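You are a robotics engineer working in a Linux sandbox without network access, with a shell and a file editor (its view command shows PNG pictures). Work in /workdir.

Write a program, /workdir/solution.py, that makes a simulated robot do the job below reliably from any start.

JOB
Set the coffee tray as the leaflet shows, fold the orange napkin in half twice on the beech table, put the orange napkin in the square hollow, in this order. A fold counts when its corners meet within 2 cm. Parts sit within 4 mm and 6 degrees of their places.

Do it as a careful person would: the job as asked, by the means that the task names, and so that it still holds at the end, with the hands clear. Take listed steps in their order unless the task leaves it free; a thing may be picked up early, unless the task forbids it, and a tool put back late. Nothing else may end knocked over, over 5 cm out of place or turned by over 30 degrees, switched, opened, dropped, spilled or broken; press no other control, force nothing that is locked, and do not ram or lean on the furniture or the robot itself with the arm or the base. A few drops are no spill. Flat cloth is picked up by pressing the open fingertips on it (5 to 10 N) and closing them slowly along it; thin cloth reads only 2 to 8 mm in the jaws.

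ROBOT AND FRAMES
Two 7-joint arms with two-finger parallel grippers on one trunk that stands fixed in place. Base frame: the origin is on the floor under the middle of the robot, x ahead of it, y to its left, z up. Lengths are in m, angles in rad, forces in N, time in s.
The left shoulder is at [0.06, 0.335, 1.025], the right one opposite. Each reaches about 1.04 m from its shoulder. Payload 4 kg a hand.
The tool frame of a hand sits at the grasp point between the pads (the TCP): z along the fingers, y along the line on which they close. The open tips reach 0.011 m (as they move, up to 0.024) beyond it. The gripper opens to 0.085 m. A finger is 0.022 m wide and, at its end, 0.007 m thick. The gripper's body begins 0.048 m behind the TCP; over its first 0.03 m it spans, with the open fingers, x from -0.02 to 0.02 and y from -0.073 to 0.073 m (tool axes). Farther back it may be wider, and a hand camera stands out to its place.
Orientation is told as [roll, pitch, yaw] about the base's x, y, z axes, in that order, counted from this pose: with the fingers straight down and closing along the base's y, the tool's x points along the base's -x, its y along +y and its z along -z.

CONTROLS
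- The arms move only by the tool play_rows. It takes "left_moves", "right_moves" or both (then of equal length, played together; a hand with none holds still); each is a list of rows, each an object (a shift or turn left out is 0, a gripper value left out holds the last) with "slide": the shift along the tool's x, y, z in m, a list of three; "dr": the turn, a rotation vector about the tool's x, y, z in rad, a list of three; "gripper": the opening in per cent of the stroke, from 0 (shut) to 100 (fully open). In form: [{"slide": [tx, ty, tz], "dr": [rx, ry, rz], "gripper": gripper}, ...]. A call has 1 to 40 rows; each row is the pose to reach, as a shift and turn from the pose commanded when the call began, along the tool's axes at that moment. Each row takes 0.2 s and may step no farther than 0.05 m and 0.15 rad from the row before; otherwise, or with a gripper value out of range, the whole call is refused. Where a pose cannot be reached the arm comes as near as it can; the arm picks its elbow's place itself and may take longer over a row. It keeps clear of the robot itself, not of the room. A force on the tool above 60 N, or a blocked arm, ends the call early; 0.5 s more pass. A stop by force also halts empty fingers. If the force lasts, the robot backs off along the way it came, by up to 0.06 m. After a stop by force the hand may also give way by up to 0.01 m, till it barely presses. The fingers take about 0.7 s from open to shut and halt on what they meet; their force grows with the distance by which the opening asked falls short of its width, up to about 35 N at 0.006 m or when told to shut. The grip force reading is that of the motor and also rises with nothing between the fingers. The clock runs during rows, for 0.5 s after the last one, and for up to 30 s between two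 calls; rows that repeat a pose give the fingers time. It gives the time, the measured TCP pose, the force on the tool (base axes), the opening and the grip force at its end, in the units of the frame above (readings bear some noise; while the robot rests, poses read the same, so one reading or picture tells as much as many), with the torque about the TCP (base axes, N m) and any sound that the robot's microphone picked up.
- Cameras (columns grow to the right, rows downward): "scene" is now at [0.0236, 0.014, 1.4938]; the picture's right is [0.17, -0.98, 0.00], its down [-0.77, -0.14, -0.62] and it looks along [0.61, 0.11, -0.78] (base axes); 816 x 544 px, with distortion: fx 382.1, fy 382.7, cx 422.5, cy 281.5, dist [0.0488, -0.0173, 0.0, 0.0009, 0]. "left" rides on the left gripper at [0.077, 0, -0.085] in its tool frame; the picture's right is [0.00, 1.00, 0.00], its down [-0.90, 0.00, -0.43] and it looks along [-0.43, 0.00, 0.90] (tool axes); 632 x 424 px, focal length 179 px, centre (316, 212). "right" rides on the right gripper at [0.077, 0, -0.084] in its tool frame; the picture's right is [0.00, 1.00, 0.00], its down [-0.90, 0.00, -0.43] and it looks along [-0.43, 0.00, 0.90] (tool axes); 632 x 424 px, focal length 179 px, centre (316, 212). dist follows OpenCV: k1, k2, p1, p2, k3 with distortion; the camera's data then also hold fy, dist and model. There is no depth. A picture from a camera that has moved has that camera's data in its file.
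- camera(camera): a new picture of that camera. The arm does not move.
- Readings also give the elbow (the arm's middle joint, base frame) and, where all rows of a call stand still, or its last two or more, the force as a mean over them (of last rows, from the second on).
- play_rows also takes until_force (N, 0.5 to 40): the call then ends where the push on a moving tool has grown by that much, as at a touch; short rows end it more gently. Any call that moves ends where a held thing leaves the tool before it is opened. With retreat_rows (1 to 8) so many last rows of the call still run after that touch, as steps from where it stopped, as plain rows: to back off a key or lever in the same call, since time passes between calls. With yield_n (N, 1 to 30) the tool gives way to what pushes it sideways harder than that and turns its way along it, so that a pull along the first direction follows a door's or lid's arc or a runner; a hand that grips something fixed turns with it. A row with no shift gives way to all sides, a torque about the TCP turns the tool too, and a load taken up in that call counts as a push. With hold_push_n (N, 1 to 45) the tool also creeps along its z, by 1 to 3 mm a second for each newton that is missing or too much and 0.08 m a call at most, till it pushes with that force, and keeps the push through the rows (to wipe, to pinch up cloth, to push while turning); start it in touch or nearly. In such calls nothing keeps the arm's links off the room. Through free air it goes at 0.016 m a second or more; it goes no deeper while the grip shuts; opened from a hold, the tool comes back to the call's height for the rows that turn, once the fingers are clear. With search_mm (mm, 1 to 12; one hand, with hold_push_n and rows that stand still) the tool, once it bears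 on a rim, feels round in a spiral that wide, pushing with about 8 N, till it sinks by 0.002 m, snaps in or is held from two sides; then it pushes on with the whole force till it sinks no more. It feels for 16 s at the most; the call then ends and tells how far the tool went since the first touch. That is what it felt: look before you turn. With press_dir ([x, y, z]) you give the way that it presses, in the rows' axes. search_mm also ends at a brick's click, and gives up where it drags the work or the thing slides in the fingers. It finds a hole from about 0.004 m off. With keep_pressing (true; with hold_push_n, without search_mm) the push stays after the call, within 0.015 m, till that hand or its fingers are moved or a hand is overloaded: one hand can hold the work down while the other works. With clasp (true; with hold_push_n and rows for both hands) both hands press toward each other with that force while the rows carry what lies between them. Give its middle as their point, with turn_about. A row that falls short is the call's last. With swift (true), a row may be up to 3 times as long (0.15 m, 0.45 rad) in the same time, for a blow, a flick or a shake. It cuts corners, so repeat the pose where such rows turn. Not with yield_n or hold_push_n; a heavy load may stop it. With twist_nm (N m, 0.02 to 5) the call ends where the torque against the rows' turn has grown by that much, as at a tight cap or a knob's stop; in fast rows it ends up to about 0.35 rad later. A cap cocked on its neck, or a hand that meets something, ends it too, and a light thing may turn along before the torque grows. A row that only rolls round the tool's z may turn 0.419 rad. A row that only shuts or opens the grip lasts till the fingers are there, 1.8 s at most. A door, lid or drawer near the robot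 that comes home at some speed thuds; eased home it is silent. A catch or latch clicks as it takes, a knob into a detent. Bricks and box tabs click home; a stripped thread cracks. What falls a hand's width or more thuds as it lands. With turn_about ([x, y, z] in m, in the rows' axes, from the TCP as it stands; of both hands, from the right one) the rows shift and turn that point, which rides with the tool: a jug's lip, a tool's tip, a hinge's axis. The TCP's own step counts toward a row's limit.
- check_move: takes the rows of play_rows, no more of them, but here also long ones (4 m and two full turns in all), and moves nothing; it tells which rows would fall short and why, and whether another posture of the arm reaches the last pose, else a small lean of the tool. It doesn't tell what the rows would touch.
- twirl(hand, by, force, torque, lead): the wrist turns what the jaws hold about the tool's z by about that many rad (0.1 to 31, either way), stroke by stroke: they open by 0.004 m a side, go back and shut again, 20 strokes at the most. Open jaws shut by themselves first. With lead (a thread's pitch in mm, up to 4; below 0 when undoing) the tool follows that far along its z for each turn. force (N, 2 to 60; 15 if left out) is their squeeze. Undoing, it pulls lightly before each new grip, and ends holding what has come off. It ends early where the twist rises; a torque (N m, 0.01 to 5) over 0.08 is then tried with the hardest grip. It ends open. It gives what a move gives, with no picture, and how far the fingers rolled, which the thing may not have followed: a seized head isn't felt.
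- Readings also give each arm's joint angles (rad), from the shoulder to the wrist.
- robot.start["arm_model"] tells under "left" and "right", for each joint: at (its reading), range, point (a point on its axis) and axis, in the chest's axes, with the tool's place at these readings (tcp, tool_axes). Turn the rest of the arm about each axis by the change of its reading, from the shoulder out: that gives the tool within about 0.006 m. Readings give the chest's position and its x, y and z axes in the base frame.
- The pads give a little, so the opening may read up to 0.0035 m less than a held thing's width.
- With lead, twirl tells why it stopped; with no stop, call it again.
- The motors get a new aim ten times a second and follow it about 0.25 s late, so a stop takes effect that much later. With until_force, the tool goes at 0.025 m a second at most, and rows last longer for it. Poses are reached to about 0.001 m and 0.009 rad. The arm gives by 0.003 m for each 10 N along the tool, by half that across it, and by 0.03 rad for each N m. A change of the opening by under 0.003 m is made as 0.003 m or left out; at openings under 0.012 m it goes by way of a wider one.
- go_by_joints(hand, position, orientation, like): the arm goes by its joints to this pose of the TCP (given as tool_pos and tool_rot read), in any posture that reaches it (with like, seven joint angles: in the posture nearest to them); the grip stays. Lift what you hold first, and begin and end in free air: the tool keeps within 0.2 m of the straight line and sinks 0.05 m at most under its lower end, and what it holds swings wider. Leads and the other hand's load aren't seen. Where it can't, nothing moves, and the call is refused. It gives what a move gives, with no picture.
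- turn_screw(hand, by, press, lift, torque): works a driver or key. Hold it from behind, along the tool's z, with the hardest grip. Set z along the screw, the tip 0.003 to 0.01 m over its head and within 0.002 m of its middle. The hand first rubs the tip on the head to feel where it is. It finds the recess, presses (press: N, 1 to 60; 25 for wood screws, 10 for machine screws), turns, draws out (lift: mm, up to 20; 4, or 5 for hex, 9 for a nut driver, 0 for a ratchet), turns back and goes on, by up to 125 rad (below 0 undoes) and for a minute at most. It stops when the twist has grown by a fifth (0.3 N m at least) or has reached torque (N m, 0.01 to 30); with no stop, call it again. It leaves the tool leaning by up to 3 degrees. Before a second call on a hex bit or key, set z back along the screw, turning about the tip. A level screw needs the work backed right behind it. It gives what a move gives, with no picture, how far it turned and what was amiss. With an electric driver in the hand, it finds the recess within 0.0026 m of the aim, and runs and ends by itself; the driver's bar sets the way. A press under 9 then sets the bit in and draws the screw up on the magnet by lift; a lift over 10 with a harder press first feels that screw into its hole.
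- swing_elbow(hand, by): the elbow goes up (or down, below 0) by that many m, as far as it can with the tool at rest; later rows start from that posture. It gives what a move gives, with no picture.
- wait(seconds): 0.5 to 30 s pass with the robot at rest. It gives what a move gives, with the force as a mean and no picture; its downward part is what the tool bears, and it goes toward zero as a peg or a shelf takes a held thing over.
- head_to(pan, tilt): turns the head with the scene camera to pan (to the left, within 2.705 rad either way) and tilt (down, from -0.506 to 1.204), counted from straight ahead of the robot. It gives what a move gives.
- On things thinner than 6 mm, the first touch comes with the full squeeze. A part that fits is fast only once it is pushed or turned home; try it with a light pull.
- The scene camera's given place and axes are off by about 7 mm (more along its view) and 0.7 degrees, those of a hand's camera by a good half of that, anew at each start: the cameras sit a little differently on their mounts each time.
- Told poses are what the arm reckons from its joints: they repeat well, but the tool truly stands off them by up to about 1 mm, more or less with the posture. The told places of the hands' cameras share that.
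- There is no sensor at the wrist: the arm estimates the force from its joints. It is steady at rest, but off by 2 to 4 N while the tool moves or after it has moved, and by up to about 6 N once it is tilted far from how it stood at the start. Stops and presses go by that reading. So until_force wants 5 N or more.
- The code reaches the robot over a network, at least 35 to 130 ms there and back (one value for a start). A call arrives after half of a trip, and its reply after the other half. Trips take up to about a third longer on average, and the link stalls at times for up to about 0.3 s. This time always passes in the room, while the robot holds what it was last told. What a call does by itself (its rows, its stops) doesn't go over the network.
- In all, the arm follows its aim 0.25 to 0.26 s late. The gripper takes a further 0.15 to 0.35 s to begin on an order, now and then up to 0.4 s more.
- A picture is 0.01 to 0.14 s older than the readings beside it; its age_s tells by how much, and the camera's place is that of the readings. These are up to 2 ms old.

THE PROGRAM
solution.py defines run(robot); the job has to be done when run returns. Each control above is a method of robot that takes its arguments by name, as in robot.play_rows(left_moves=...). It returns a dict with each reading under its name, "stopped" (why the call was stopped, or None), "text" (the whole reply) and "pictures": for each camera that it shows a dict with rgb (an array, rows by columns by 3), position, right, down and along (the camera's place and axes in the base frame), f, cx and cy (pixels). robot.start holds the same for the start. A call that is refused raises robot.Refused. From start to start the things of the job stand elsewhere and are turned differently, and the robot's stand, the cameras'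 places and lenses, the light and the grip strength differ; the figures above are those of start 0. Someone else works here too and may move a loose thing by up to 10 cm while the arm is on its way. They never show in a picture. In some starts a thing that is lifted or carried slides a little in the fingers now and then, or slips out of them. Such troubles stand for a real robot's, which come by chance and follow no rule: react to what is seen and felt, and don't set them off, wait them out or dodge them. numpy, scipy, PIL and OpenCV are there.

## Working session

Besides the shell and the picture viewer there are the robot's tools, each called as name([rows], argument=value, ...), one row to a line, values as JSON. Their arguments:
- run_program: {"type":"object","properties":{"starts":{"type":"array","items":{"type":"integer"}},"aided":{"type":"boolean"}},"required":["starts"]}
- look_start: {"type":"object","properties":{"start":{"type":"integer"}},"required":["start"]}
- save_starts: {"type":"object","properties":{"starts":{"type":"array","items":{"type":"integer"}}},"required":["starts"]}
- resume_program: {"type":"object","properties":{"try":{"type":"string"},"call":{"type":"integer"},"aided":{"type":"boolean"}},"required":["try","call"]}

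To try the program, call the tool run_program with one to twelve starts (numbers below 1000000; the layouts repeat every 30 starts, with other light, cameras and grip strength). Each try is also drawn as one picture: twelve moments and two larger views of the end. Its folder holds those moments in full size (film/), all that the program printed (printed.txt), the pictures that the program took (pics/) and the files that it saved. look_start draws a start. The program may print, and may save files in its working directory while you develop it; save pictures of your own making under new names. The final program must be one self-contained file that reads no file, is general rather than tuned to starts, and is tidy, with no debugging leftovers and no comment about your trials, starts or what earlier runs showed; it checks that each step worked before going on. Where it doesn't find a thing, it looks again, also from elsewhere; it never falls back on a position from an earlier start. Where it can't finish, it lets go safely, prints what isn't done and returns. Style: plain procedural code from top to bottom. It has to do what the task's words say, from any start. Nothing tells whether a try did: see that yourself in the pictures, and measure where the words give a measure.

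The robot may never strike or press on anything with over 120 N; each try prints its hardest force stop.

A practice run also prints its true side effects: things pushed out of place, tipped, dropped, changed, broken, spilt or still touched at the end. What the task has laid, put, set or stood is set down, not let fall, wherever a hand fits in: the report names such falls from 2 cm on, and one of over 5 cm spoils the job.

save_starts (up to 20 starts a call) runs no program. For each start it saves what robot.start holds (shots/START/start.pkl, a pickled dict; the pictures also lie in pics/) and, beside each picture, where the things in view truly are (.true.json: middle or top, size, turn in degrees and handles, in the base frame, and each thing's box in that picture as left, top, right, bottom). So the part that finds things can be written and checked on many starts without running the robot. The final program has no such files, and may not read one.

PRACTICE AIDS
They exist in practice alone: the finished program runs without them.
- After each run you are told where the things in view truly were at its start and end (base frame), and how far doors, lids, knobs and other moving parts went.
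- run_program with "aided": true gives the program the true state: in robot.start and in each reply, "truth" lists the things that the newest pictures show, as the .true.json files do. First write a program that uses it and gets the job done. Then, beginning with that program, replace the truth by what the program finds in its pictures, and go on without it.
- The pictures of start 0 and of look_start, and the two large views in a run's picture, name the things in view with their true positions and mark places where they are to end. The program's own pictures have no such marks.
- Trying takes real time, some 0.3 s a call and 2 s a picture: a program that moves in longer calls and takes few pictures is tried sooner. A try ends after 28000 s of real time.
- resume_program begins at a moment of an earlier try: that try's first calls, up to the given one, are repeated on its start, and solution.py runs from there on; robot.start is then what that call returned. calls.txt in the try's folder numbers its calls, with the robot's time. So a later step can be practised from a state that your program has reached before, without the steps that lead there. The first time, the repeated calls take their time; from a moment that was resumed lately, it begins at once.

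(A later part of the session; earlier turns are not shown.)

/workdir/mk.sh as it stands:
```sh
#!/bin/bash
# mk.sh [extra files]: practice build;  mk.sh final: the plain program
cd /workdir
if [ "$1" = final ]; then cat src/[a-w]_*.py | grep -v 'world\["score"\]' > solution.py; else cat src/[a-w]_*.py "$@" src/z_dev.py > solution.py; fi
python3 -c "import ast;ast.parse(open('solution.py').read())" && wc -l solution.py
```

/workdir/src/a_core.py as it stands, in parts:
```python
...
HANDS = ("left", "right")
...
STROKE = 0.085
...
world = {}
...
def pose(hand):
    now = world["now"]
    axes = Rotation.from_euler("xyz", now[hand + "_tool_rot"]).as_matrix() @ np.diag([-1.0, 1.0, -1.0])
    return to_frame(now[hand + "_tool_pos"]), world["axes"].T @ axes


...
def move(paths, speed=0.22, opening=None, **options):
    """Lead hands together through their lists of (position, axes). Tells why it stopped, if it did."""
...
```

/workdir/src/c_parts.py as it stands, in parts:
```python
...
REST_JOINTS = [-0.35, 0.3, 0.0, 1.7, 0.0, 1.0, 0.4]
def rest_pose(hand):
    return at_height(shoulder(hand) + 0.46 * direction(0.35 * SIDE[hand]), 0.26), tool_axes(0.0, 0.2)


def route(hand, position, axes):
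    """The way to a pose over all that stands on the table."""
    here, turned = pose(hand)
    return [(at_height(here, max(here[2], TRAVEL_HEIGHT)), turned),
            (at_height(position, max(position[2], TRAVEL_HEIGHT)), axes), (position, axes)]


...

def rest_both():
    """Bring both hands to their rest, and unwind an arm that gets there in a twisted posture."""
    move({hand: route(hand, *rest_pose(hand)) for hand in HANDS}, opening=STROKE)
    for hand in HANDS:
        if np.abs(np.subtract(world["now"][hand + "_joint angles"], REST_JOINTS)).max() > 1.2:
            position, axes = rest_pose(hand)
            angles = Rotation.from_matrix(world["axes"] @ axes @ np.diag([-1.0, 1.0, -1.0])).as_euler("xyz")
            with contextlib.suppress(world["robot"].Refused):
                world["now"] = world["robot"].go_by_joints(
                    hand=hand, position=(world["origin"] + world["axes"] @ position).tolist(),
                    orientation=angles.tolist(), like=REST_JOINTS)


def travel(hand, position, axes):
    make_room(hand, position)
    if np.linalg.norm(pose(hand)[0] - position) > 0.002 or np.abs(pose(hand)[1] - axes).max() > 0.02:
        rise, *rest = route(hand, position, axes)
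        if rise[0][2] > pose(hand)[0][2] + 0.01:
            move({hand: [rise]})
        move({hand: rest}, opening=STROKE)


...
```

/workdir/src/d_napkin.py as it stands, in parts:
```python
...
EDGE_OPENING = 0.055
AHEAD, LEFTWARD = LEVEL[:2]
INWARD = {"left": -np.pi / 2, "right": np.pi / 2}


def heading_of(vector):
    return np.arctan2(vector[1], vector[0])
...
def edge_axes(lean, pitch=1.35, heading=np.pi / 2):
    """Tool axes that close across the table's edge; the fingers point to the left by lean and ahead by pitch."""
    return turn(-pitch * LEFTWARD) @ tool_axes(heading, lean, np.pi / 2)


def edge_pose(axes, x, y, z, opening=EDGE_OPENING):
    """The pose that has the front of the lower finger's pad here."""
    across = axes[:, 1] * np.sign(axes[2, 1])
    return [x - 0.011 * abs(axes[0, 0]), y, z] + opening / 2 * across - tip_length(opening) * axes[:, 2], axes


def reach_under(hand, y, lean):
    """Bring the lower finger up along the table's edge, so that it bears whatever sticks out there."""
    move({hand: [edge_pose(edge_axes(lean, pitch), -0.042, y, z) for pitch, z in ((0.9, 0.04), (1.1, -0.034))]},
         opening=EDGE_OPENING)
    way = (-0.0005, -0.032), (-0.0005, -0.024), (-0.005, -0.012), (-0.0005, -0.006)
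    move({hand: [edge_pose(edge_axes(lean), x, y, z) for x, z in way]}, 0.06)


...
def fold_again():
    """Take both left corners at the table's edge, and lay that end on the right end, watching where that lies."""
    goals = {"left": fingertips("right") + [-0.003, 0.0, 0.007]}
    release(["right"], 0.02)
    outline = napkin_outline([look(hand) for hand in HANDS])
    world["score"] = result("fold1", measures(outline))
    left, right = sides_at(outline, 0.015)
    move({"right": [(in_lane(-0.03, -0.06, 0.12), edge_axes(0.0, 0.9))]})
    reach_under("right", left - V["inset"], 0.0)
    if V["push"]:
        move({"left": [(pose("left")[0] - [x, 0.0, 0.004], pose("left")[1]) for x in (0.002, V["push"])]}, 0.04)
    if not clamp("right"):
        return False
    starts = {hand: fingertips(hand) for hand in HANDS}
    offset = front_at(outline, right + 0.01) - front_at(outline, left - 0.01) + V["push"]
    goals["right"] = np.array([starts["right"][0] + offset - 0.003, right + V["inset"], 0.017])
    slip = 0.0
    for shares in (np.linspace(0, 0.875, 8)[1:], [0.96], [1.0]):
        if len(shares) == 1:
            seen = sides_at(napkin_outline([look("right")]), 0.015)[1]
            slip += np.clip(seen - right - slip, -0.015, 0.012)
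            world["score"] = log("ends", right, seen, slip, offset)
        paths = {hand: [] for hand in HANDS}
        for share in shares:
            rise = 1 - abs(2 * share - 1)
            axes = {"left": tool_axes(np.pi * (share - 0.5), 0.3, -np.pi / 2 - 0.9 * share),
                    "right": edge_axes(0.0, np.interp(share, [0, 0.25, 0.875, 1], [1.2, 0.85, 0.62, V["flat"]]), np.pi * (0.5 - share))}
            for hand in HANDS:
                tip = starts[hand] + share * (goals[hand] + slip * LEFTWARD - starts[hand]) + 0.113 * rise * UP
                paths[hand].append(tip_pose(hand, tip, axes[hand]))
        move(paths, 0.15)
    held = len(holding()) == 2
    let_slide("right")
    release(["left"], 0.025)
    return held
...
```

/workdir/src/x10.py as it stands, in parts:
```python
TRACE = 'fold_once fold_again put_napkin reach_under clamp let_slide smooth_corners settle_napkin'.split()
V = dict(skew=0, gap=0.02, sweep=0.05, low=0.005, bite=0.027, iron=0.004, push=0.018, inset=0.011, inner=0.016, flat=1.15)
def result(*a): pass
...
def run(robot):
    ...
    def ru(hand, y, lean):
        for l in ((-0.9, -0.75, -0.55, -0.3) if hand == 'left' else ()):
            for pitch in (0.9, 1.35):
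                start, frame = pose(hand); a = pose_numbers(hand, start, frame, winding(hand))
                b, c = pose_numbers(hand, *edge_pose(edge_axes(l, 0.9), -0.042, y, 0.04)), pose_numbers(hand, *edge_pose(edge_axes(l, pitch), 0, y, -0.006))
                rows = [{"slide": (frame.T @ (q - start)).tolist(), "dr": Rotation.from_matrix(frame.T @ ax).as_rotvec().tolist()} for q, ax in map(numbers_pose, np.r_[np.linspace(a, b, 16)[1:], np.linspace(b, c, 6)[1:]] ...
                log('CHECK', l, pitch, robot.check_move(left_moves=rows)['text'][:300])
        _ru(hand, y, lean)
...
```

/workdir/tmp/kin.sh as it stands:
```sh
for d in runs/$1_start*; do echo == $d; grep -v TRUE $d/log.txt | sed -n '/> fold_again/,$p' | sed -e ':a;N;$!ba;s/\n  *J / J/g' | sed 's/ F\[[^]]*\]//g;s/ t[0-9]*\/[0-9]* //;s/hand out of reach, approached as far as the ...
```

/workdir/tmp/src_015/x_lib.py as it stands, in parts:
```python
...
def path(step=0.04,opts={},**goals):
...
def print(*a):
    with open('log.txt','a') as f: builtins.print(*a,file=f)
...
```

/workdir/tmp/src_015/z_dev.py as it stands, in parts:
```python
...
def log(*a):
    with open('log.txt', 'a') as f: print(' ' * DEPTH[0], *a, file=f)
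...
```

```bash
cd /workdir; cp src/d_napkin.py tmp/d_030.py; python3 - <<'E'
import re
p='src/d_napkin.py'; s=open(p).read()
s=s.replace('''    move({hand: [edge_pose(edge_axes(lean, pitch), -0.042, y, z) for pitch, z in ((0.9, 0.04), (1.1, -0.034))]},
         opening=EDGE_OPENING)
''','''    move({hand: [edge_pose(edge_axes(1.35 * lean, 0.9), -0.042, y, 0.04),
                 edge_pose(edge_axes(1.15 * lean, 1.1 - 0.27 * lean), -0.042, y, -0.034)]}, opening=EDGE_OPENING)
''')
s=s.replace('np.pi * (0.5 - share))}','np.pi * (0.5 - 0.9 * share))}')
s=s.replace('reach_under("right", left - V["inset"], 0.0)','reach_under("right", left - V["inset"], 0.1)')
open(p,'w').write(s)
p='src/x10.py'; s=open(p).read()
s=s.replace('flat=1.15','flat=1.1').replace("for l in ((-0.9, -0.75, -0.55, -0.3) if hand == 'left' else ()):","for l in ():")
open(p,'w').write(s)
E
./mk.sh src/x10.py
```

```text
1799 solution.py
```

run_program(starts=[0,10,19], aided=true)

```text
start 0: the program ran to its end; ended at 138 s after 55 calls; force stops 0; side effects: none; picture: runs/031_start0/film.png
truly, at the start (base frame, m): copper cup holder middle [0.625, 0.381, 0.763], turned -91.0 degrees; porcelain cup middle [0.626, 0.466, 0.765], turned -91.0 degrees; copper dome middle [0.735, 0.38, 0.763], turned -91.0 degrees; teal tumbler middle [0.746, 0.463, 0.781], turned -91.0 degrees; brass sweet dish middle [0.762, 0.544, 0.761], turned -91.0 degrees; pink sweet middle [0.612, 0.547, 0.752], turned -91.0 degrees; brass dish lid middle [0.687, 0.545, 0.76], turned -91.0 degrees; orange napkin middle [0.672, 0.165, 0.762], its own corners [[0.668, 0.162, 0.74], [0.771, 0.199, 0.741], [0.711, 0.127, 0.783], [0.548, 0.16, 0.741]], 22% lying open; beech table top [0.88, 0.13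, 0.74], turned -90.0 degrees; square hollow top [0.632, -0.17, 0.748], turned -90.0 degrees; blue cup tray middle [0.686, 0.46, 0.747], turned -91.0 degrees; walnut coffee tray middle [0.68, -0.17, 0.748], turned -90.0 degrees
truly, at the end (base frame, m): copper cup holder middle [0.625, 0.381, 0.763], turned -91.0 degrees; porcelain cup middle [0.626, 0.466, 0.765], turned -91.0 degrees; copper dome middle [0.735, 0.38, 0.763], turned -91.0 degrees; teal tumbler middle [0.746, 0.463, 0.781], turned -91.0 degrees; brass sweet dish middle [0.762, 0.544, 0.761], turned -91.0 degrees; pink sweet middle [0.612, 0.547, 0.752], turned -91.0 degrees; brass dish lid middle [0.687, 0.545, 0.76], turned -91.0 degrees; orange napkin middle [0.672, 0.165, 0.762], its own corners [[0.668, 0.162, 0.74], [0.771, 0.199, 0.741], [0.711, 0.127, 0.783], [0.548, 0.16, 0.741]], 22% lying open; beech table top [0.88, 0.13, 0.74], turned -90.0 degrees; square hollow top [0.632, -0.17, 0.748], turned -90.0 degrees; blue cup tray middle [0.686, 0.46, 0.747], turned -91.0 degrees; tomato mill crank middle [0.38, -0.798, 0.937], turned to 0.0 degrees (shut 0.0, open 360.0)
truly, parts that move: tomato mill crank turns from 0 (shut) to 360 (open) degrees: 0 at the start, 0 to 0 on the way, 0 at the end
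real 209 clock 137.8

start 10: the program ran to its end; ended at 138 s after 55 calls; force stops 0; side effects: none; picture: runs/031_start10/film.png
truly, at the start (base frame, m): copper cup holder middle [0.615, 0.469, 0.763], turned -152.0 degrees; porcelain cup middle [0.631, 0.56, 0.765], turned -89.0 degrees; copper dome middle [0.743, 0.478, 0.763], turned -89.0 degrees; teal tumbler middle [0.751, 0.561, 0.781], turned -89.0 degrees; brass sweet dish middle [0.764, 0.644, 0.761], turned -89.0 degrees; pink sweet middle [0.614, 0.64, 0.752], turned -89.0 degrees; brass dish lid middle [0.689, 0.642, 0.76], turned -89.0 degrees; orange napkin middle [0.628, 0.19, 0.758], its own corners [[0.615, 0.189, 0.741], [0.704, 0.242, 0.741], [0.628, 0.129, 0.76], [0.492, 0.183, 0.741]], 21% lying open; beech table top [0.88, 0.23, 0.74], turned -90.0 degrees; square hollow top [0.632, -0.07, 0.748], turned -90.0 degrees; blue cup tray middle [0.691, 0.557, 0.747], turned -89.0 degrees
truly, at the end (base frame, m): copper cup holder middle [0.615, 0.469, 0.763], turned -152.0 degrees; porcelain cup middle [0.631, 0.56, 0.765], turned -89.0 degrees; copper dome middle [0.743, 0.478, 0.763], turned -89.0 degrees; teal tumbler middle [0.751, 0.561, 0.781], turned -89.0 degrees; brass sweet dish middle [0.764, 0.644, 0.761], turned -89.0 degrees; pink sweet middle [0.614, 0.64, 0.752], turned -89.0 degrees; brass dish lid middle [0.689, 0.642, 0.76], turned -89.0 degrees; orange napkin middle [0.611, 0.19, 0.755], its own corners [[0.608, 0.193, 0.741], [0.705, 0.242, 0.741], [0.589, 0.126, 0.741], [0.476, 0.165, 0.741]], 24% lying open; beech table top [0.88, 0.23, 0.74], turned -90.0 degrees; square hollow top [0.632, -0.07, 0.748], turned -90.0 degrees;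 tomato mill crank middle [0.38, -0.698, 0.937], turned to 0.0 degrees (shut 0.0, open 360.0); blue cup tray middle [0.691, 0.557, 0.747], turned -89.0 degrees
truly, parts that move: tomato mill crank turns from 0 (shut) to 360 (open) degrees: 0 at the start, 0 to 0 on the way, 0 at the end
real 253 clock 138.2

start 19: the program ran to its end; ended at 143 s after 55 calls; force stops 0; side effects: none; picture: runs/031_start19/film.png
truly, at the start (base frame, m): copper cup holder middle [0.604, 0.343, 0.763], turned -95.0 degrees; porcelain cup middle [0.632, 0.421, 0.765], turned -157.0 degrees; copper dome middle [0.713, 0.333, 0.763], turned -95.0 degrees; teal tumbler middle [0.731, 0.415, 0.781], turned -95.0 degrees; brass sweet dish middle [0.753, 0.495, 0.761], turned -95.0 degrees; pink sweet middle [0.604, 0.508, 0.752], turned -95.0 degrees; brass dish lid middle [0.678, 0.502, 0.76], turned -95.0 degrees; orange napkin middle [0.684, 0.075, 0.766], its own corners [[0.687, 0.065, 0.744], [0.787, 0.084, 0.742], [0.694, 0.035, 0.785], [0.566, 0.087, 0.741]], 20% lying open; beech table top [0.88, 0.08, 0.74], turned -90.0 degrees; square hollow top [0.632, -0.22, 0.748], turned -90.0 degrees; blue cup tray middle [0.671, 0.417, 0.747], turned -95.0 degrees; walnut coffee tray middle [0.68, -0.22, 0.748], turned -90.0 degrees
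truly, at the end (base frame, m): copper cup holder middle [0.604, 0.343, 0.763], turned -95.0 degrees; porcelain cup middle [0.632, 0.421, 0.765], turned -157.0 degrees; copper dome middle [0.713, 0.333, 0.763], turned -95.0 degrees; teal tumbler middle [0.731, 0.415, 0.781], turned -95.0 degrees; brass sweet dish middle [0.753, 0.495, 0.761], turned -95.0 degrees; pink sweet middle [0.604, 0.508, 0.752], turned -95.0 degrees; brass dish lid middle [0.678, 0.502, 0.76], turned -95.0 degrees; orange napkin middle [0.684, 0.075, 0.766], its own corners [[0.687, 0.065, 0.744], [0.787, 0.084, 0.742], [0.694, 0.035, 0.785], [0.566, 0.087, 0.741]], 20% lying open; beech table top [0.88, 0.08, 0.74], turned -90.0 degrees; square hollow top [0.632, -0.22, 0.748], turned -90.0 degrees; blue cup tray middle [0.671, 0.417, 0.747], turned -95.0 degrees; tomato mill crank middle [0.38, -0.848, 0.937], turned to 0.0 degrees (shut 0.0, open 360.0); walnut coffee tray middle [0.68, -0.22, 0.748], turned -90.0 degrees
truly, parts that move: tomato mill crank turns from 0 (shut) to 360 (open) degrees: 0 at the start, 0 to 0 on the way, 0 at the end
real 218 clock 142.8
```

```bash
cd /workdir; sh tmp/kin.sh 031 'MISS\|limit\|block\|short\|range' | cut -c1-260
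```

```text
== runs/031_start0
  #31 L8 [43.8, -70.0, 10.9] R(h-0.02 t0.00) w85.1 MISS8  J[0.6, 0.9, 0.2, 1.5, -0.2, 0.7, -0.4]
  #47 R5 [87.3, -318.5, 18.6] R(h0.00 t0.00) w85.8 MISS9  J[0.4, 0.9, 0.2, 1.6, -0.3, 0.7, -0.1]
  #52 R5 [125.6, -300.0, 19.2] R(h0.01 t0.01) w85.1 MISS9  J[0.4, 0.9, 0.2, 1.4, -0.2, 0.8, -0.1]
== runs/031_start10
  #19 L5 [132.9, -98.0, 52.2] R(h1.46 t0.30) w0.0 R5 [-6.5, -113.2, 48.5] R(h-1.24 t0.87) w0.0 MISS7 right : row 5 (row 5: the arm would meet the robot's body; short by 0.007 m and 0.087 rad) J[0.4, 1.0, 0.4, 1.1, -0.6, 1.3, -1.4] [1.7, 1.1, 0.8, 1.8, 0.7, 0.2
  #20 L3 [133.1, -101.7, 49.3] R(h1.50 t0.30) w0.0 MISS9 R3 [-6.5, -113.2, 48.3] R(h-1.24 t0.87) w0.0 MISS24 right : row 1 (row 1: the arm would meet the robot's body; short by 0.008 m and 0.087 rad) J[0.4, 1.1, 0.4, 1.1, -0.6, 1.3, -1.4] [1.7, 1.1, 0.8, 1.8, 
   #22 R4 [-6.5, -113.2, 48.3] R(h-1.24 t0.87) w13.9 MISS57 right : row 1 (row 1: the arm would meet the robot's body; short by 0.016 m and 0.0 rad) J[1.7, 1.1, 0.8, 1.8, 0.7, 0.2, -3.1]
  #31 L8 [43.1, -69.2, 13.7] R(h-0.02 t0.01) w85.2 MISS6  J[0.4, 0.8, 0.1, 1.7, -0.2, 0.6, -0.2]
  #47 R5 [87.1, -318.8, 21.4] R(h0.00 t0.01) w85.2 MISS6  J[0.3, 0.9, -0.3, 1.4, 0.3, 0.8, -0.7]
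  #52 R5 [124.3, -299.2, 18.8] R(h-0.00 t0.00) w85.2 MISS8  J[0.3, 1.0, -0.3, 1.2, 0.3, 0.9, -0.6]
== runs/031_start19
  #31 L8 [45.3, -70.2, 10.8] R(h-0.01 t0.01) w85.3 MISS8  J[0.7, 0.9, 0.1, 1.4, -0.1, 0.8, -0.5]
  #47 R5 [86.8, -318.6, 20.0] R(h-0.00 t0.00) w85.3 MISS8  J[0.2, 0.8, 0.0, 1.6, -0.0, 0.7, -0.1]
  #52 R5 [123.4, -300.7, 22.2] R(h0.00 t0.00) w85.3 MISS5  J[0.2, 0.9, 0.0, 1.5, -0.0, 0.8, -0.2]
```

```bash
cd /workdir; sh tmp/kin.sh 031 | sed -n '/031_start10/,/031_start19/p' | cut -c1-330 | head -42;  sh tmp/kin.sh 031 | grep -E '#(17|18|19|20|21) ' | cut -c1-300; python3 - <<'E'
import pickle
s=pickle.load(open('/workdir/shots/0/start.pkl','rb')) if __import__('os').path.exists('/workdir/shots/0/start.pkl') else None
if s: print(s['arm_model']['right'])
E
```

```text
== runs/031_start10
 > fold_again () 
  #10 R2 [132.6, -119.4, 34.0] R(h1.57 t0.30) w20.1  J[0.6, 1.1, 0.2, 1.0, -0.5, 1.0, 1.3]
  #11 R2 [162.1, -119.8, 34.3] R(h1.57 t0.30) w20.1  J[0.6, 1.2, 0.2, 0.8, -0.5, 1.1, 1.2]
  #12 R3 [162.2, -119.0, 93.9] R(h1.57 t0.30) w39.9  J[0.6, 1.1, 0.2, 0.7, -0.5, 1.2, 1.2]
  #13 R7 [-30.0, -50.3, 120.3] R(h1.58 t0.90) w39.9  J[1.6, 0.9, 0.5, 1.6, 0.9, 0.6, -0.4]
  > reach_under (right, 0.1390, 0.1000) 
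   #14 R7 [-47.0, 136.4, 0.4] R(h1.67 t1.07) w54.7  J[1.5, 1.5, 0.3, 0.8, 1.0, 1.0, -0.5]
   #15 R7 [-16.1, 138.2, 25.4] R(h1.67 t1.35) w54.7  J[1.5, 1.6, 0.4, 0.6, 1.1, 1.1, -0.6]
  < reach_under  None  
  #16 L4 [106.6, 141.2, 29.9] R(h-1.57 t0.31) w0.0  J[-0.5, 0.9, -0.4, 1.5, 0.0, 0.8, 1.8]
  > clamp (right) 
   #17 R10 [-25.8, 136.9, 7.7] R(h1.67 t1.35) w0.0  J[1.5, 1.6, 0.1, 0.6, 1.4, 1.2, -0.6]
  < clamp  True  
  #18 L30 [131.6, -76.7, 71.3] R(h1.20 t0.30) w0.0 R30 [-2.7, -95.4, 65.9] R(h-1.00 t0.62) w0.0  J[0.3, 1.0, 0.3, 1.1, -0.5, 1.3, -1.1] [1.2, 0.9, 0.1, 1.6, 0.9, 0.6, -2.7]
  ends -0.14 -0.14 0.0 0.018
  #19 L5 [132.9, -98.0, 52.2] R(h1.46 t0.30) w0.0 R5 [-6.5, -113.2, 48.5] R(h-1.24 t0.87) w0.0 MISS7 right : row 5 (row 5: the arm would meet the robot's body; short by 0.007 m and 0.087 rad) J[0.4, 1.0, 0.4, 1.1, -0.6, 1.3, -1.4] [1.7, 1.1, 0.8, 1.8, 0.7, 0.2, -3.1]
  ends -0.14 -0.14 0.0 0.018
  #20 L3 [133.1, -101.7, 49.3] R(h1.50 t0.30) w0.0 MISS9 R3 [-6.5, -113.2, 48.3] R(h-1.24 t0.87) w0.0 MISS24 right : row 1 (row 1: the arm would meet the robot's body; short by 0.008 m and 0.087 rad) J[0.4, 1.1, 0.4, 1.1, -0.6, 1.3, -1.4] [1.7, 1.1, 0.8, 1.8, 0.7, 0.2, -3.1]
  > let_slide (right) 
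   #21 R2 [-6.5, -113.2, 48.3] R(h-1.24 t0.87) w13.9  J[1.7, 1.1, 0.8, 1.8, 0.7, 0.2, -3.1]
   #22 R4 [-6.5, -113.2, 48.3] R(h-1.24 t0.87) w13.9 MISS57 right : row 1 (row 1: the arm would meet the robot's body; short by 0.016 m and 0.0 rad) J[1.7, 1.1, 0.8, 1.8, 0.7, 0.2, -3.1]
  < let_slide  None  
  #23 L2 [133.1, -101.4, 49.3] R(h1.50 t0.30) w20.1  J[0.4, 1.1, 0.4, 1.1, -0.6, 1.3, -1.4]
  #24 L2 [168.4, -100.4, 51.4] R(h1.50 t0.30) w20.1  J[0.3, 1.1, 0.4, 0.8, -0.6, 1.4, -1.5]
  #25 L3 [168.2, -100.4, 112.0] R(h1.50 t0.30) w39.9  J[0.3, 1.1, 0.4, 0.8, -0.5, 1.6, -1.5]
 < fold_again  True  
 #26 L16 [17.4, -50.2, 147.7] R(h-0.34 t0.10) w85.2  J[0.4, 0.5, 0.1, 1.8, -0.1, 0.8, 0.1]
 > put_napkin (<(402, 3)>) 
  > reach_under (right, -0.1290, 0.1000) 
   #27 R23 [-47.7, -131.1, 0.8] R(h1.66 t1.08) w55.3  J[1.7, 1.2, 0.5, 1.9, 1.8, 0.6, -1.7]
   #28 R7 [-14.4, -130.3, 24.5] R(h1.67 t1.35) w55.3  J[1.7, 1.4, 0.6, 1.9, 1.7, 0.8, -1.7]
  < reach_under  None  
  #29 L4 [69.8, -67.8, 58.7] R(h0.02 t0.01) w85.2  J[0.4, 0.8, 0.2, 1.6, -0.1, 0.8, -0.2]
  #30 L3 [70.2, -67.1, 19.2] R(h0.02 t0.00) w85.2  J[0.4, 0.8, 0.1, 1.6, -0.2, 0.7, -0.2]
  #31 L8 [43.1, -69.2, 13.7] R(h-0.02 t0.01) w85.2 MISS6  J[0.4, 0.8, 0.1, 1.7, -0.2, 0.6, -0.2]
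  #32 L3 [43.7, -69.1, 63.8] R(h-0.02 t0.01) w85.2  J[0.4, 0.7, 0.1, 1.7, -0.1, 0.8, -0.2]
  > clamp (right) 
   #33 R10 [-25.3, -131.3, 6.3] R(h1.68 t1.35) w0.0  J[1.7, 1.4, 0.5, 1.8, 1.7, 0.8, -1.7]
  < clamp  True  
  > reach_under (left, -0.0140, -0.7500) 
   #34 L21 [-55.8, 1.5, -3.3] R(h0.73 t1.40) w55.3  J[-1.6, 2.1, -0.8, 2.3, -0.2, -0.0, 0.8]
   #17 R10 [-24.0, 135.9, 6.6] R(h1.67 t1.35) w0.0  J[1.7, 1.5, 0.6, 1.2, 1.1, 0.8, -1.0]
  #18 L30 [132.4, -75.6, 71.5] R(h1.20 t0.30) w0.0 R30 [-1.7, -95.4, 68.4] R(h-1.01 t0.63) w0.0  J[0.5, 1.1, 0.3, 1.0, -0.6, 1.4, -1.3] [1.5, 0.8, 0.7, 1.9, 0.1, 0.2, -2.1]
  #19 L4 [134.0, -97.9, 52.3] R(h1.47 t0.30) w0.0 R4 [-5.8, -119.2, 42.6] R(h-1.31 t0.95) w0.0  J[0.5, 1.1, 0.4, 0.9, -0.6, 1.4, -1.6] [1.7, 1.1, 0.8, 2.1, -0.8, -0.2, -1.7]
  #20 L2 [135.1, -106.4, 43.8] R(h1.59 t0.30) w0.0 R2 [-7.3, -128.4, 30.7] R(h-1.42 t1.10) w0.0  J[0.5, 1.2, 0.4, 0.8, -0.6, 1.4, -1.7] [1.8, 1.3, 0.8, 2.1, -0.9, -0.4, -1.9]
   #21 R2 [-7.2, -128.2, 34.0] R(h-1.42 t1.10) w14.1  J[1.8, 1.3, 0.8, 2.1, -0.9, -0.4, -1.8]
   #17 R10 [-25.8, 136.9, 7.7] R(h1.67 t1.35) w0.0  J[1.5, 1.6, 0.1, 0.6, 1.4, 1.2, -0.6]
  #18 L30 [131.6, -76.7, 71.3] R(h1.20 t0.30) w0.0 R30 [-2.7, -95.4, 65.9] R(h-1.00 t0.62) w0.0  J[0.3, 1.0, 0.3, 1.1, -0.5, 1.3, -1.1] [1.2, 0.9, 0.1, 1.6, 0.9, 0.6, -2.7]
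  #19 L5 [132.9, -98.0, 52.2] R(h1.46 t0.30) w0.0 R5 [-6.5, -113.2, 48.5] R(h-1.24 t0.87) w0.0 MISS7 right : row 5 (row 5: the arm would meet the robot's body; short by 0.007 m and 0.087 rad) J[0.4, 1.0, 0.4, 1.1, -0.6, 1.3, -1.4] [1.7, 1.1, 0.8, 1.8, 0.7, 0.2, -3.1]
  #20 L3 [133.1, -101.7, 49.3] R(h1.50 t0.30) w0.0 MISS9 R3 [-6.5, -113.2, 48.3] R(h-1.24 t0.87) w0.0 MISS24 right : row 1 (row 1: the arm would meet the robot's body; short by 0.008 m and 0.087 rad) J[0.4, 1.1, 0.4, 1.1, -0.6, 1.3, -1.4] [1.7, 1.1, 0.8, 1.8, 0.7, 0.2, -3.1]
   #21 R2 [-6.5, -113.2, 48.3] R(h-1.24 t0.87) w13.9  J[1.7, 1.1, 0.8, 1.8, 0.7, 0.2, -3.1]
   #17 R10 [-24.0, 136.4, 6.6] R(h1.67 t1.35) w0.0  J[1.4, 1.4, 0.0, 1.4, 1.8, 1.3, -1.2]
  #18 L30 [131.6, -76.4, 70.7] R(h1.20 t0.30) w0.0 R30 [-0.4, -95.1, 68.8] R(h-1.00 t0.62) w0.0  J[0.5, 1.1, 0.2, 0.8, -0.5, 1.4, -1.4] [1.3, 0.8, 0.6, 2.0, 1.2, 0.1, -3.1]
  #19 L5 [133.2, -97.9, 51.1] R(h1.47 t0.30) w0.0 R5 [-6.5, -118.3, 42.4] R(h-1.30 t0.95) w0.0  J[0.5, 1.2, 0.3, 0.7, -0.5, 1.4, -1.7] [1.7, 1.2, 0.9, 2.3, -0.2, -0.4, -2.3]
  #20 L2 [134.3, -108.4, 43.6] R(h1.59 t0.30) w0.0 R2 [-7.0, -128.9, 30.4] R(h-1.43 t1.10) w0.0  J[0.5, 1.2, 0.3, 0.7, -0.5, 1.4, -1.9] [1.8, 1.4, 0.9, 2.3, -0.5, -0.5, -2.3]
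   #21 R2 [-7.0, -128.5, 33.8] R(h-1.43 t1.10) w14.1  J[1.8, 1.4, 0.9, 2.3, -0.5, -0.5, -2.3]
{'at': [0.48834, 0.49271, -0.2241, 1.40045, 0.11083, 1.26048, 2.42164], 'range': [[-3.05433, 3.05433], [-2.19911, 2.19911], [-3.05433, 3.05433], [0.03491, 2.53073], [-3.05433, 3.05433], [-2.04204, 2.04204], [-3.05433, 3.05433]], 'point': [[0.06, -0.33, -0.1284], [0.0625, -0.3347, 0.0], [0.1534, -0.2937, 0.1854], [0.2372, -0.2421, 0.3714], [0.3824, -0.1063, 0.3085], [0.4581, -0.0396, 0.2762], [0.4581, -0.0395, 0.1087]], 'axis': [[0.0, 0.0, 1.0], [-0.4691, 0.8831, 0.0], [-0.4177, -0.2219, -0.8811], [-0.6303, 0.7692, 0.1051], [-0.7158, -0.6282, 0.3051], [-0.6597, 0.7515, -0.0002], [-0.0005, -0.0001, 1.0]], 'slides': [False, False, False, False, False, False, False], 'tcp': [0.4581, -0.0394, -0.0333], 'tool_axes': [[-1.0, -0.0004, -0.0005], [-0.0004, 1.0, 0.0001], [0.0005, 0.0001, -1.0]]}
```

```bash
cd /workdir; python3 - <<'E'
p='src/c_parts.py'; s=open(p).read()
old=s[s.index('def rest_both():'):s.index('def travel(')]
new='''def take_posture(hand, position, axes, joints):
    """Go to a pose by the joints, in the posture nearest to the given one, if the arm can."""
    angles = Rotation.from_matrix(world["axes"] @ axes @ np.diag([-1.0, 1.0, -1.0])).as_euler("xyz")
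    with contextlib.suppress(world["robot"].Refused):
        world["now"] = world["robot"].go_by_joints(
            hand=hand, position=(world["origin"] + world["axes"] @ position).tolist(),
            orientation=angles.tolist(), like=joints)


def rest_both():
    """Bring both hands to their rest, and unwind an arm that gets there in a twisted posture."""
    move({hand: route(hand, *rest_pose(hand)) for hand in HANDS}, opening=STROKE)
    for hand in HANDS:
        if np.abs(np.subtract(world["now"][hand + "_joint angles"], REST_JOINTS)).max() > 1.2:
            take_posture(hand, *rest_pose(hand), REST_JOINTS)


'''
s=s.replace(old,new); open(p,'w').write(s)
p='src/d_napkin.py'; s=open(p).read()
s=s.replace('np.pi * (0.5 - 0.9 * share))}','np.pi * (0.5 - share))}')
s=s.replace('''edge_axes(0.0, 0.9))]})
    reach_under("right", left - V["inset"], 0.1)''','''edge_axes(0.0, 0.9))]})
    take_posture("right", *pose("right"), ROLLING_JOINTS)
    world["score"] = log("      J", np.round(world["now"]["right_joint angles"], 1))
    reach_under("right", left - V["inset"], 0.1)''')
s=s.replace('''INWARD = {"left": -np.pi / 2, "right": np.pi / 2}
''','''INWARD = {"left": -np.pi / 2, "right": np.pi / 2}
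# In this posture the right wrist has half a turn to spare for folding the napkin over.
ROLLING_JOINTS = [1.1, 0.8, 0.0, 2.0, -1.4, -0.8, 1.7]
''')
open(p,'w').write(s)
E
./mk.sh src/x10.py
```

```text
1807 solution.py
```

run_program(starts=[0,10,19], aided=true)

```text
start 0: the program ran to its end; ended at 153 s after 56 calls; force stops 0; side effects: none; picture: runs/032_start0/film.png
truly, at the start (base frame, m): copper cup holder middle [0.625, 0.381, 0.763], turned -91.0 degrees; porcelain cup middle [0.626, 0.466, 0.765], turned -91.0 degrees; copper dome middle [0.735, 0.38, 0.763], turned -91.0 degrees; teal tumbler middle [0.746, 0.463, 0.781], turned -91.0 degrees; brass sweet dish middle [0.762, 0.544, 0.761], turned -91.0 degrees; pink sweet middle [0.612, 0.547, 0.752], turned -91.0 degrees; brass dish lid middle [0.687, 0.545, 0.76], turned -91.0 degrees; orange napkin middle [0.672, 0.165, 0.762], its own corners [[0.668, 0.162, 0.74], [0.771, 0.199, 0.741], [0.711, 0.127, 0.783], [0.548, 0.16, 0.741]], 22% lying open; beech table top [0.88, 0.13, 0.74], turned -90.0 degrees; square hollow top [0.632, -0.17, 0.748], turned -90.0 degrees; blue cup tray middle [0.686, 0.46, 0.747], turned -91.0 degrees; walnut coffee tray middle [0.68, -0.17, 0.748], turned -90.0 degrees
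truly, at the end (base frame, m): copper cup holder middle [0.625, 0.381, 0.763], turned -91.0 degrees; porcelain cup middle [0.626, 0.466, 0.765], turned -91.0 degrees; copper dome middle [0.735, 0.38, 0.763], turned -91.0 degrees; teal tumbler middle [0.746, 0.463, 0.781], turned -91.0 degrees; brass sweet dish middle [0.762, 0.544, 0.761], turned -91.0 degrees; pink sweet middle [0.612, 0.547, 0.752], turned -91.0 degrees; brass dish lid middle [0.687, 0.545, 0.76], turned -91.0 degrees; orange napkin middle [0.672, 0.165, 0.762], its own corners [[0.668, 0.162, 0.74], [0.771, 0.199, 0.741], [0.711, 0.127, 0.783], [0.548, 0.16, 0.741]], 22% lying open; beech table top [0.88, 0.13, 0.74], turned -90.0 degrees; square hollow top [0.632, -0.17, 0.748], turned -90.0 degrees; blue cup tray middle [0.686, 0.46, 0.747], turned -91.0 degrees; tomato mill crank middle [0.38, -0.798, 0.937], turned to 0.0 degrees (shut 0.0, open 360.0)
truly, parts that move: tomato mill crank turns from 0 (shut) to 360 (open) degrees: 0 at the start, 0 to 0 on the way, 0 at the end
real 196 clock 153.2

start 10: the program ran to its end; ended at 154 s after 56 calls; force stops 0; side effects: none; picture: runs/032_start10/film.png
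truly, at the start (base frame, m): copper cup holder middle [0.615, 0.469, 0.763], turned -152.0 degrees; porcelain cup middle [0.631, 0.56, 0.765], turned -89.0 degrees; copper dome middle [0.743, 0.478, 0.763], turned -89.0 degrees; teal tumbler middle [0.751, 0.561, 0.781], turned -89.0 degrees; brass sweet dish middle [0.764, 0.644, 0.761], turned -89.0 degrees; pink sweet middle [0.614, 0.64, 0.752], turned -89.0 degrees; brass dish lid middle [0.689, 0.642, 0.76], turned -89.0 degrees; orange napkin middle [0.628, 0.19, 0.758], its own corners [[0.615, 0.189, 0.741], [0.704, 0.242, 0.741], [0.628, 0.129, 0.76], [0.492, 0.183, 0.741]], 21% lying open; beech table top [0.88, 0.23, 0.74], turned -90.0 degrees; square hollow top [0.632, -0.07, 0.748], turned -90.0 degrees; blue cup tray middle [0.691, 0.557, 0.747], turned -89.0 degrees
truly, at the end (base frame, m): copper cup holder middle [0.615, 0.469, 0.763], turned -152.0 degrees; porcelain cup middle [0.631, 0.56, 0.765], turned -89.0 degrees; copper dome middle [0.743, 0.478, 0.763], turned -89.0 degrees; teal tumbler middle [0.751, 0.561, 0.781], turned -89.0 degrees; brass sweet dish middle [0.764, 0.644, 0.761], turned -89.0 degrees; pink sweet middle [0.614, 0.64, 0.752], turned -89.0 degrees; brass dish lid middle [0.689, 0.642, 0.76], turned -89.0 degrees; orange napkin middle [0.615, 0.19, 0.755], its own corners [[0.61, 0.193, 0.741], [0.705, 0.241, 0.741], [0.599, 0.13, 0.741], [0.48, 0.172, 0.741]], 23% lying open; beech table top [0.88, 0.23, 0.74], turned -90.0 degrees; square hollow top [0.632, -0.07, 0.748], turned -90.0 degrees; tomato mill crank middle [0.38, -0.698, 0.937], turned to 0.0 degrees (shut 0.0, open 360.0); blue cup tray middle [0.691, 0.557, 0.747], turned -89.0 degrees
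truly, parts that move: tomato mill crank turns from 0 (shut) to 360 (open) degrees: 0 at the start, 0 to 0 on the way, 0 at the end
real 212 clock 154.4

start 19: the program ran to its end; ended at 149 s after 57 calls; force stops 0; side effects: none; picture: runs/032_start19/film.png
truly, at the start (base frame, m): copper cup holder middle [0.604, 0.343, 0.763], turned -95.0 degrees; porcelain cup middle [0.632, 0.421, 0.765], turned -157.0 degrees; copper dome middle [0.713, 0.333, 0.763], turned -95.0 degrees; teal tumbler middle [0.731, 0.415, 0.781], turned -95.0 degrees; brass sweet dish middle [0.753, 0.495, 0.761], turned -95.0 degrees; pink sweet middle [0.604, 0.508, 0.752], turned -95.0 degrees; brass dish lid middle [0.678, 0.502, 0.76], turned -95.0 degrees; orange napkin middle [0.684, 0.075, 0.766], its own corners [[0.687, 0.065, 0.744], [0.787, 0.084, 0.742], [0.694, 0.035, 0.785], [0.566, 0.087, 0.741]], 20% lying open; beech table top [0.88, 0.08, 0.74], turned -90.0 degrees; square hollow top [0.632, -0.22, 0.748], turned -90.0 degrees; blue cup tray middle [0.671, 0.417, 0.747], turned -95.0 degrees; walnut coffee tray middle [0.68, -0.22, 0.748], turned -90.0 degrees
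truly, at the end (base frame, m): copper cup holder middle [0.604, 0.343, 0.763], turned -95.0 degrees; porcelain cup middle [0.632, 0.421, 0.765], turned -157.0 degrees; copper dome middle [0.713, 0.333, 0.763], turned -95.0 degrees; teal tumbler middle [0.731, 0.415, 0.781], turned -95.0 degrees; brass sweet dish middle [0.753, 0.495, 0.761], turned -95.0 degrees; pink sweet middle [0.604, 0.508, 0.752], turned -95.0 degrees; brass dish lid middle [0.678, 0.502, 0.76], turned -95.0 degrees; orange napkin middle [0.684, 0.075, 0.766], its own corners [[0.687, 0.065, 0.744], [0.787, 0.084, 0.742], [0.694, 0.035, 0.785], [0.566, 0.087, 0.741]], 20% lying open; beech table top [0.88, 0.08, 0.74], turned -90.0 degrees; square hollow top [0.632, -0.22, 0.748], turned -90.0 degrees; blue cup tray middle [0.671, 0.417, 0.747], turned -95.0 degrees; tomato mill crank middle [0.38, -0.848, 0.937], turned to 0.0 degrees (shut 0.0, open 360.0); walnut coffee tray middle [0.68, -0.22, 0.748], turned -90.0 degrees
truly, parts that move: tomato mill crank turns from 0 (shut) to 360 (open) degrees: 0 at the start, 0 to 0 on the way, 0 at the end
real 197 clock 149.2
```

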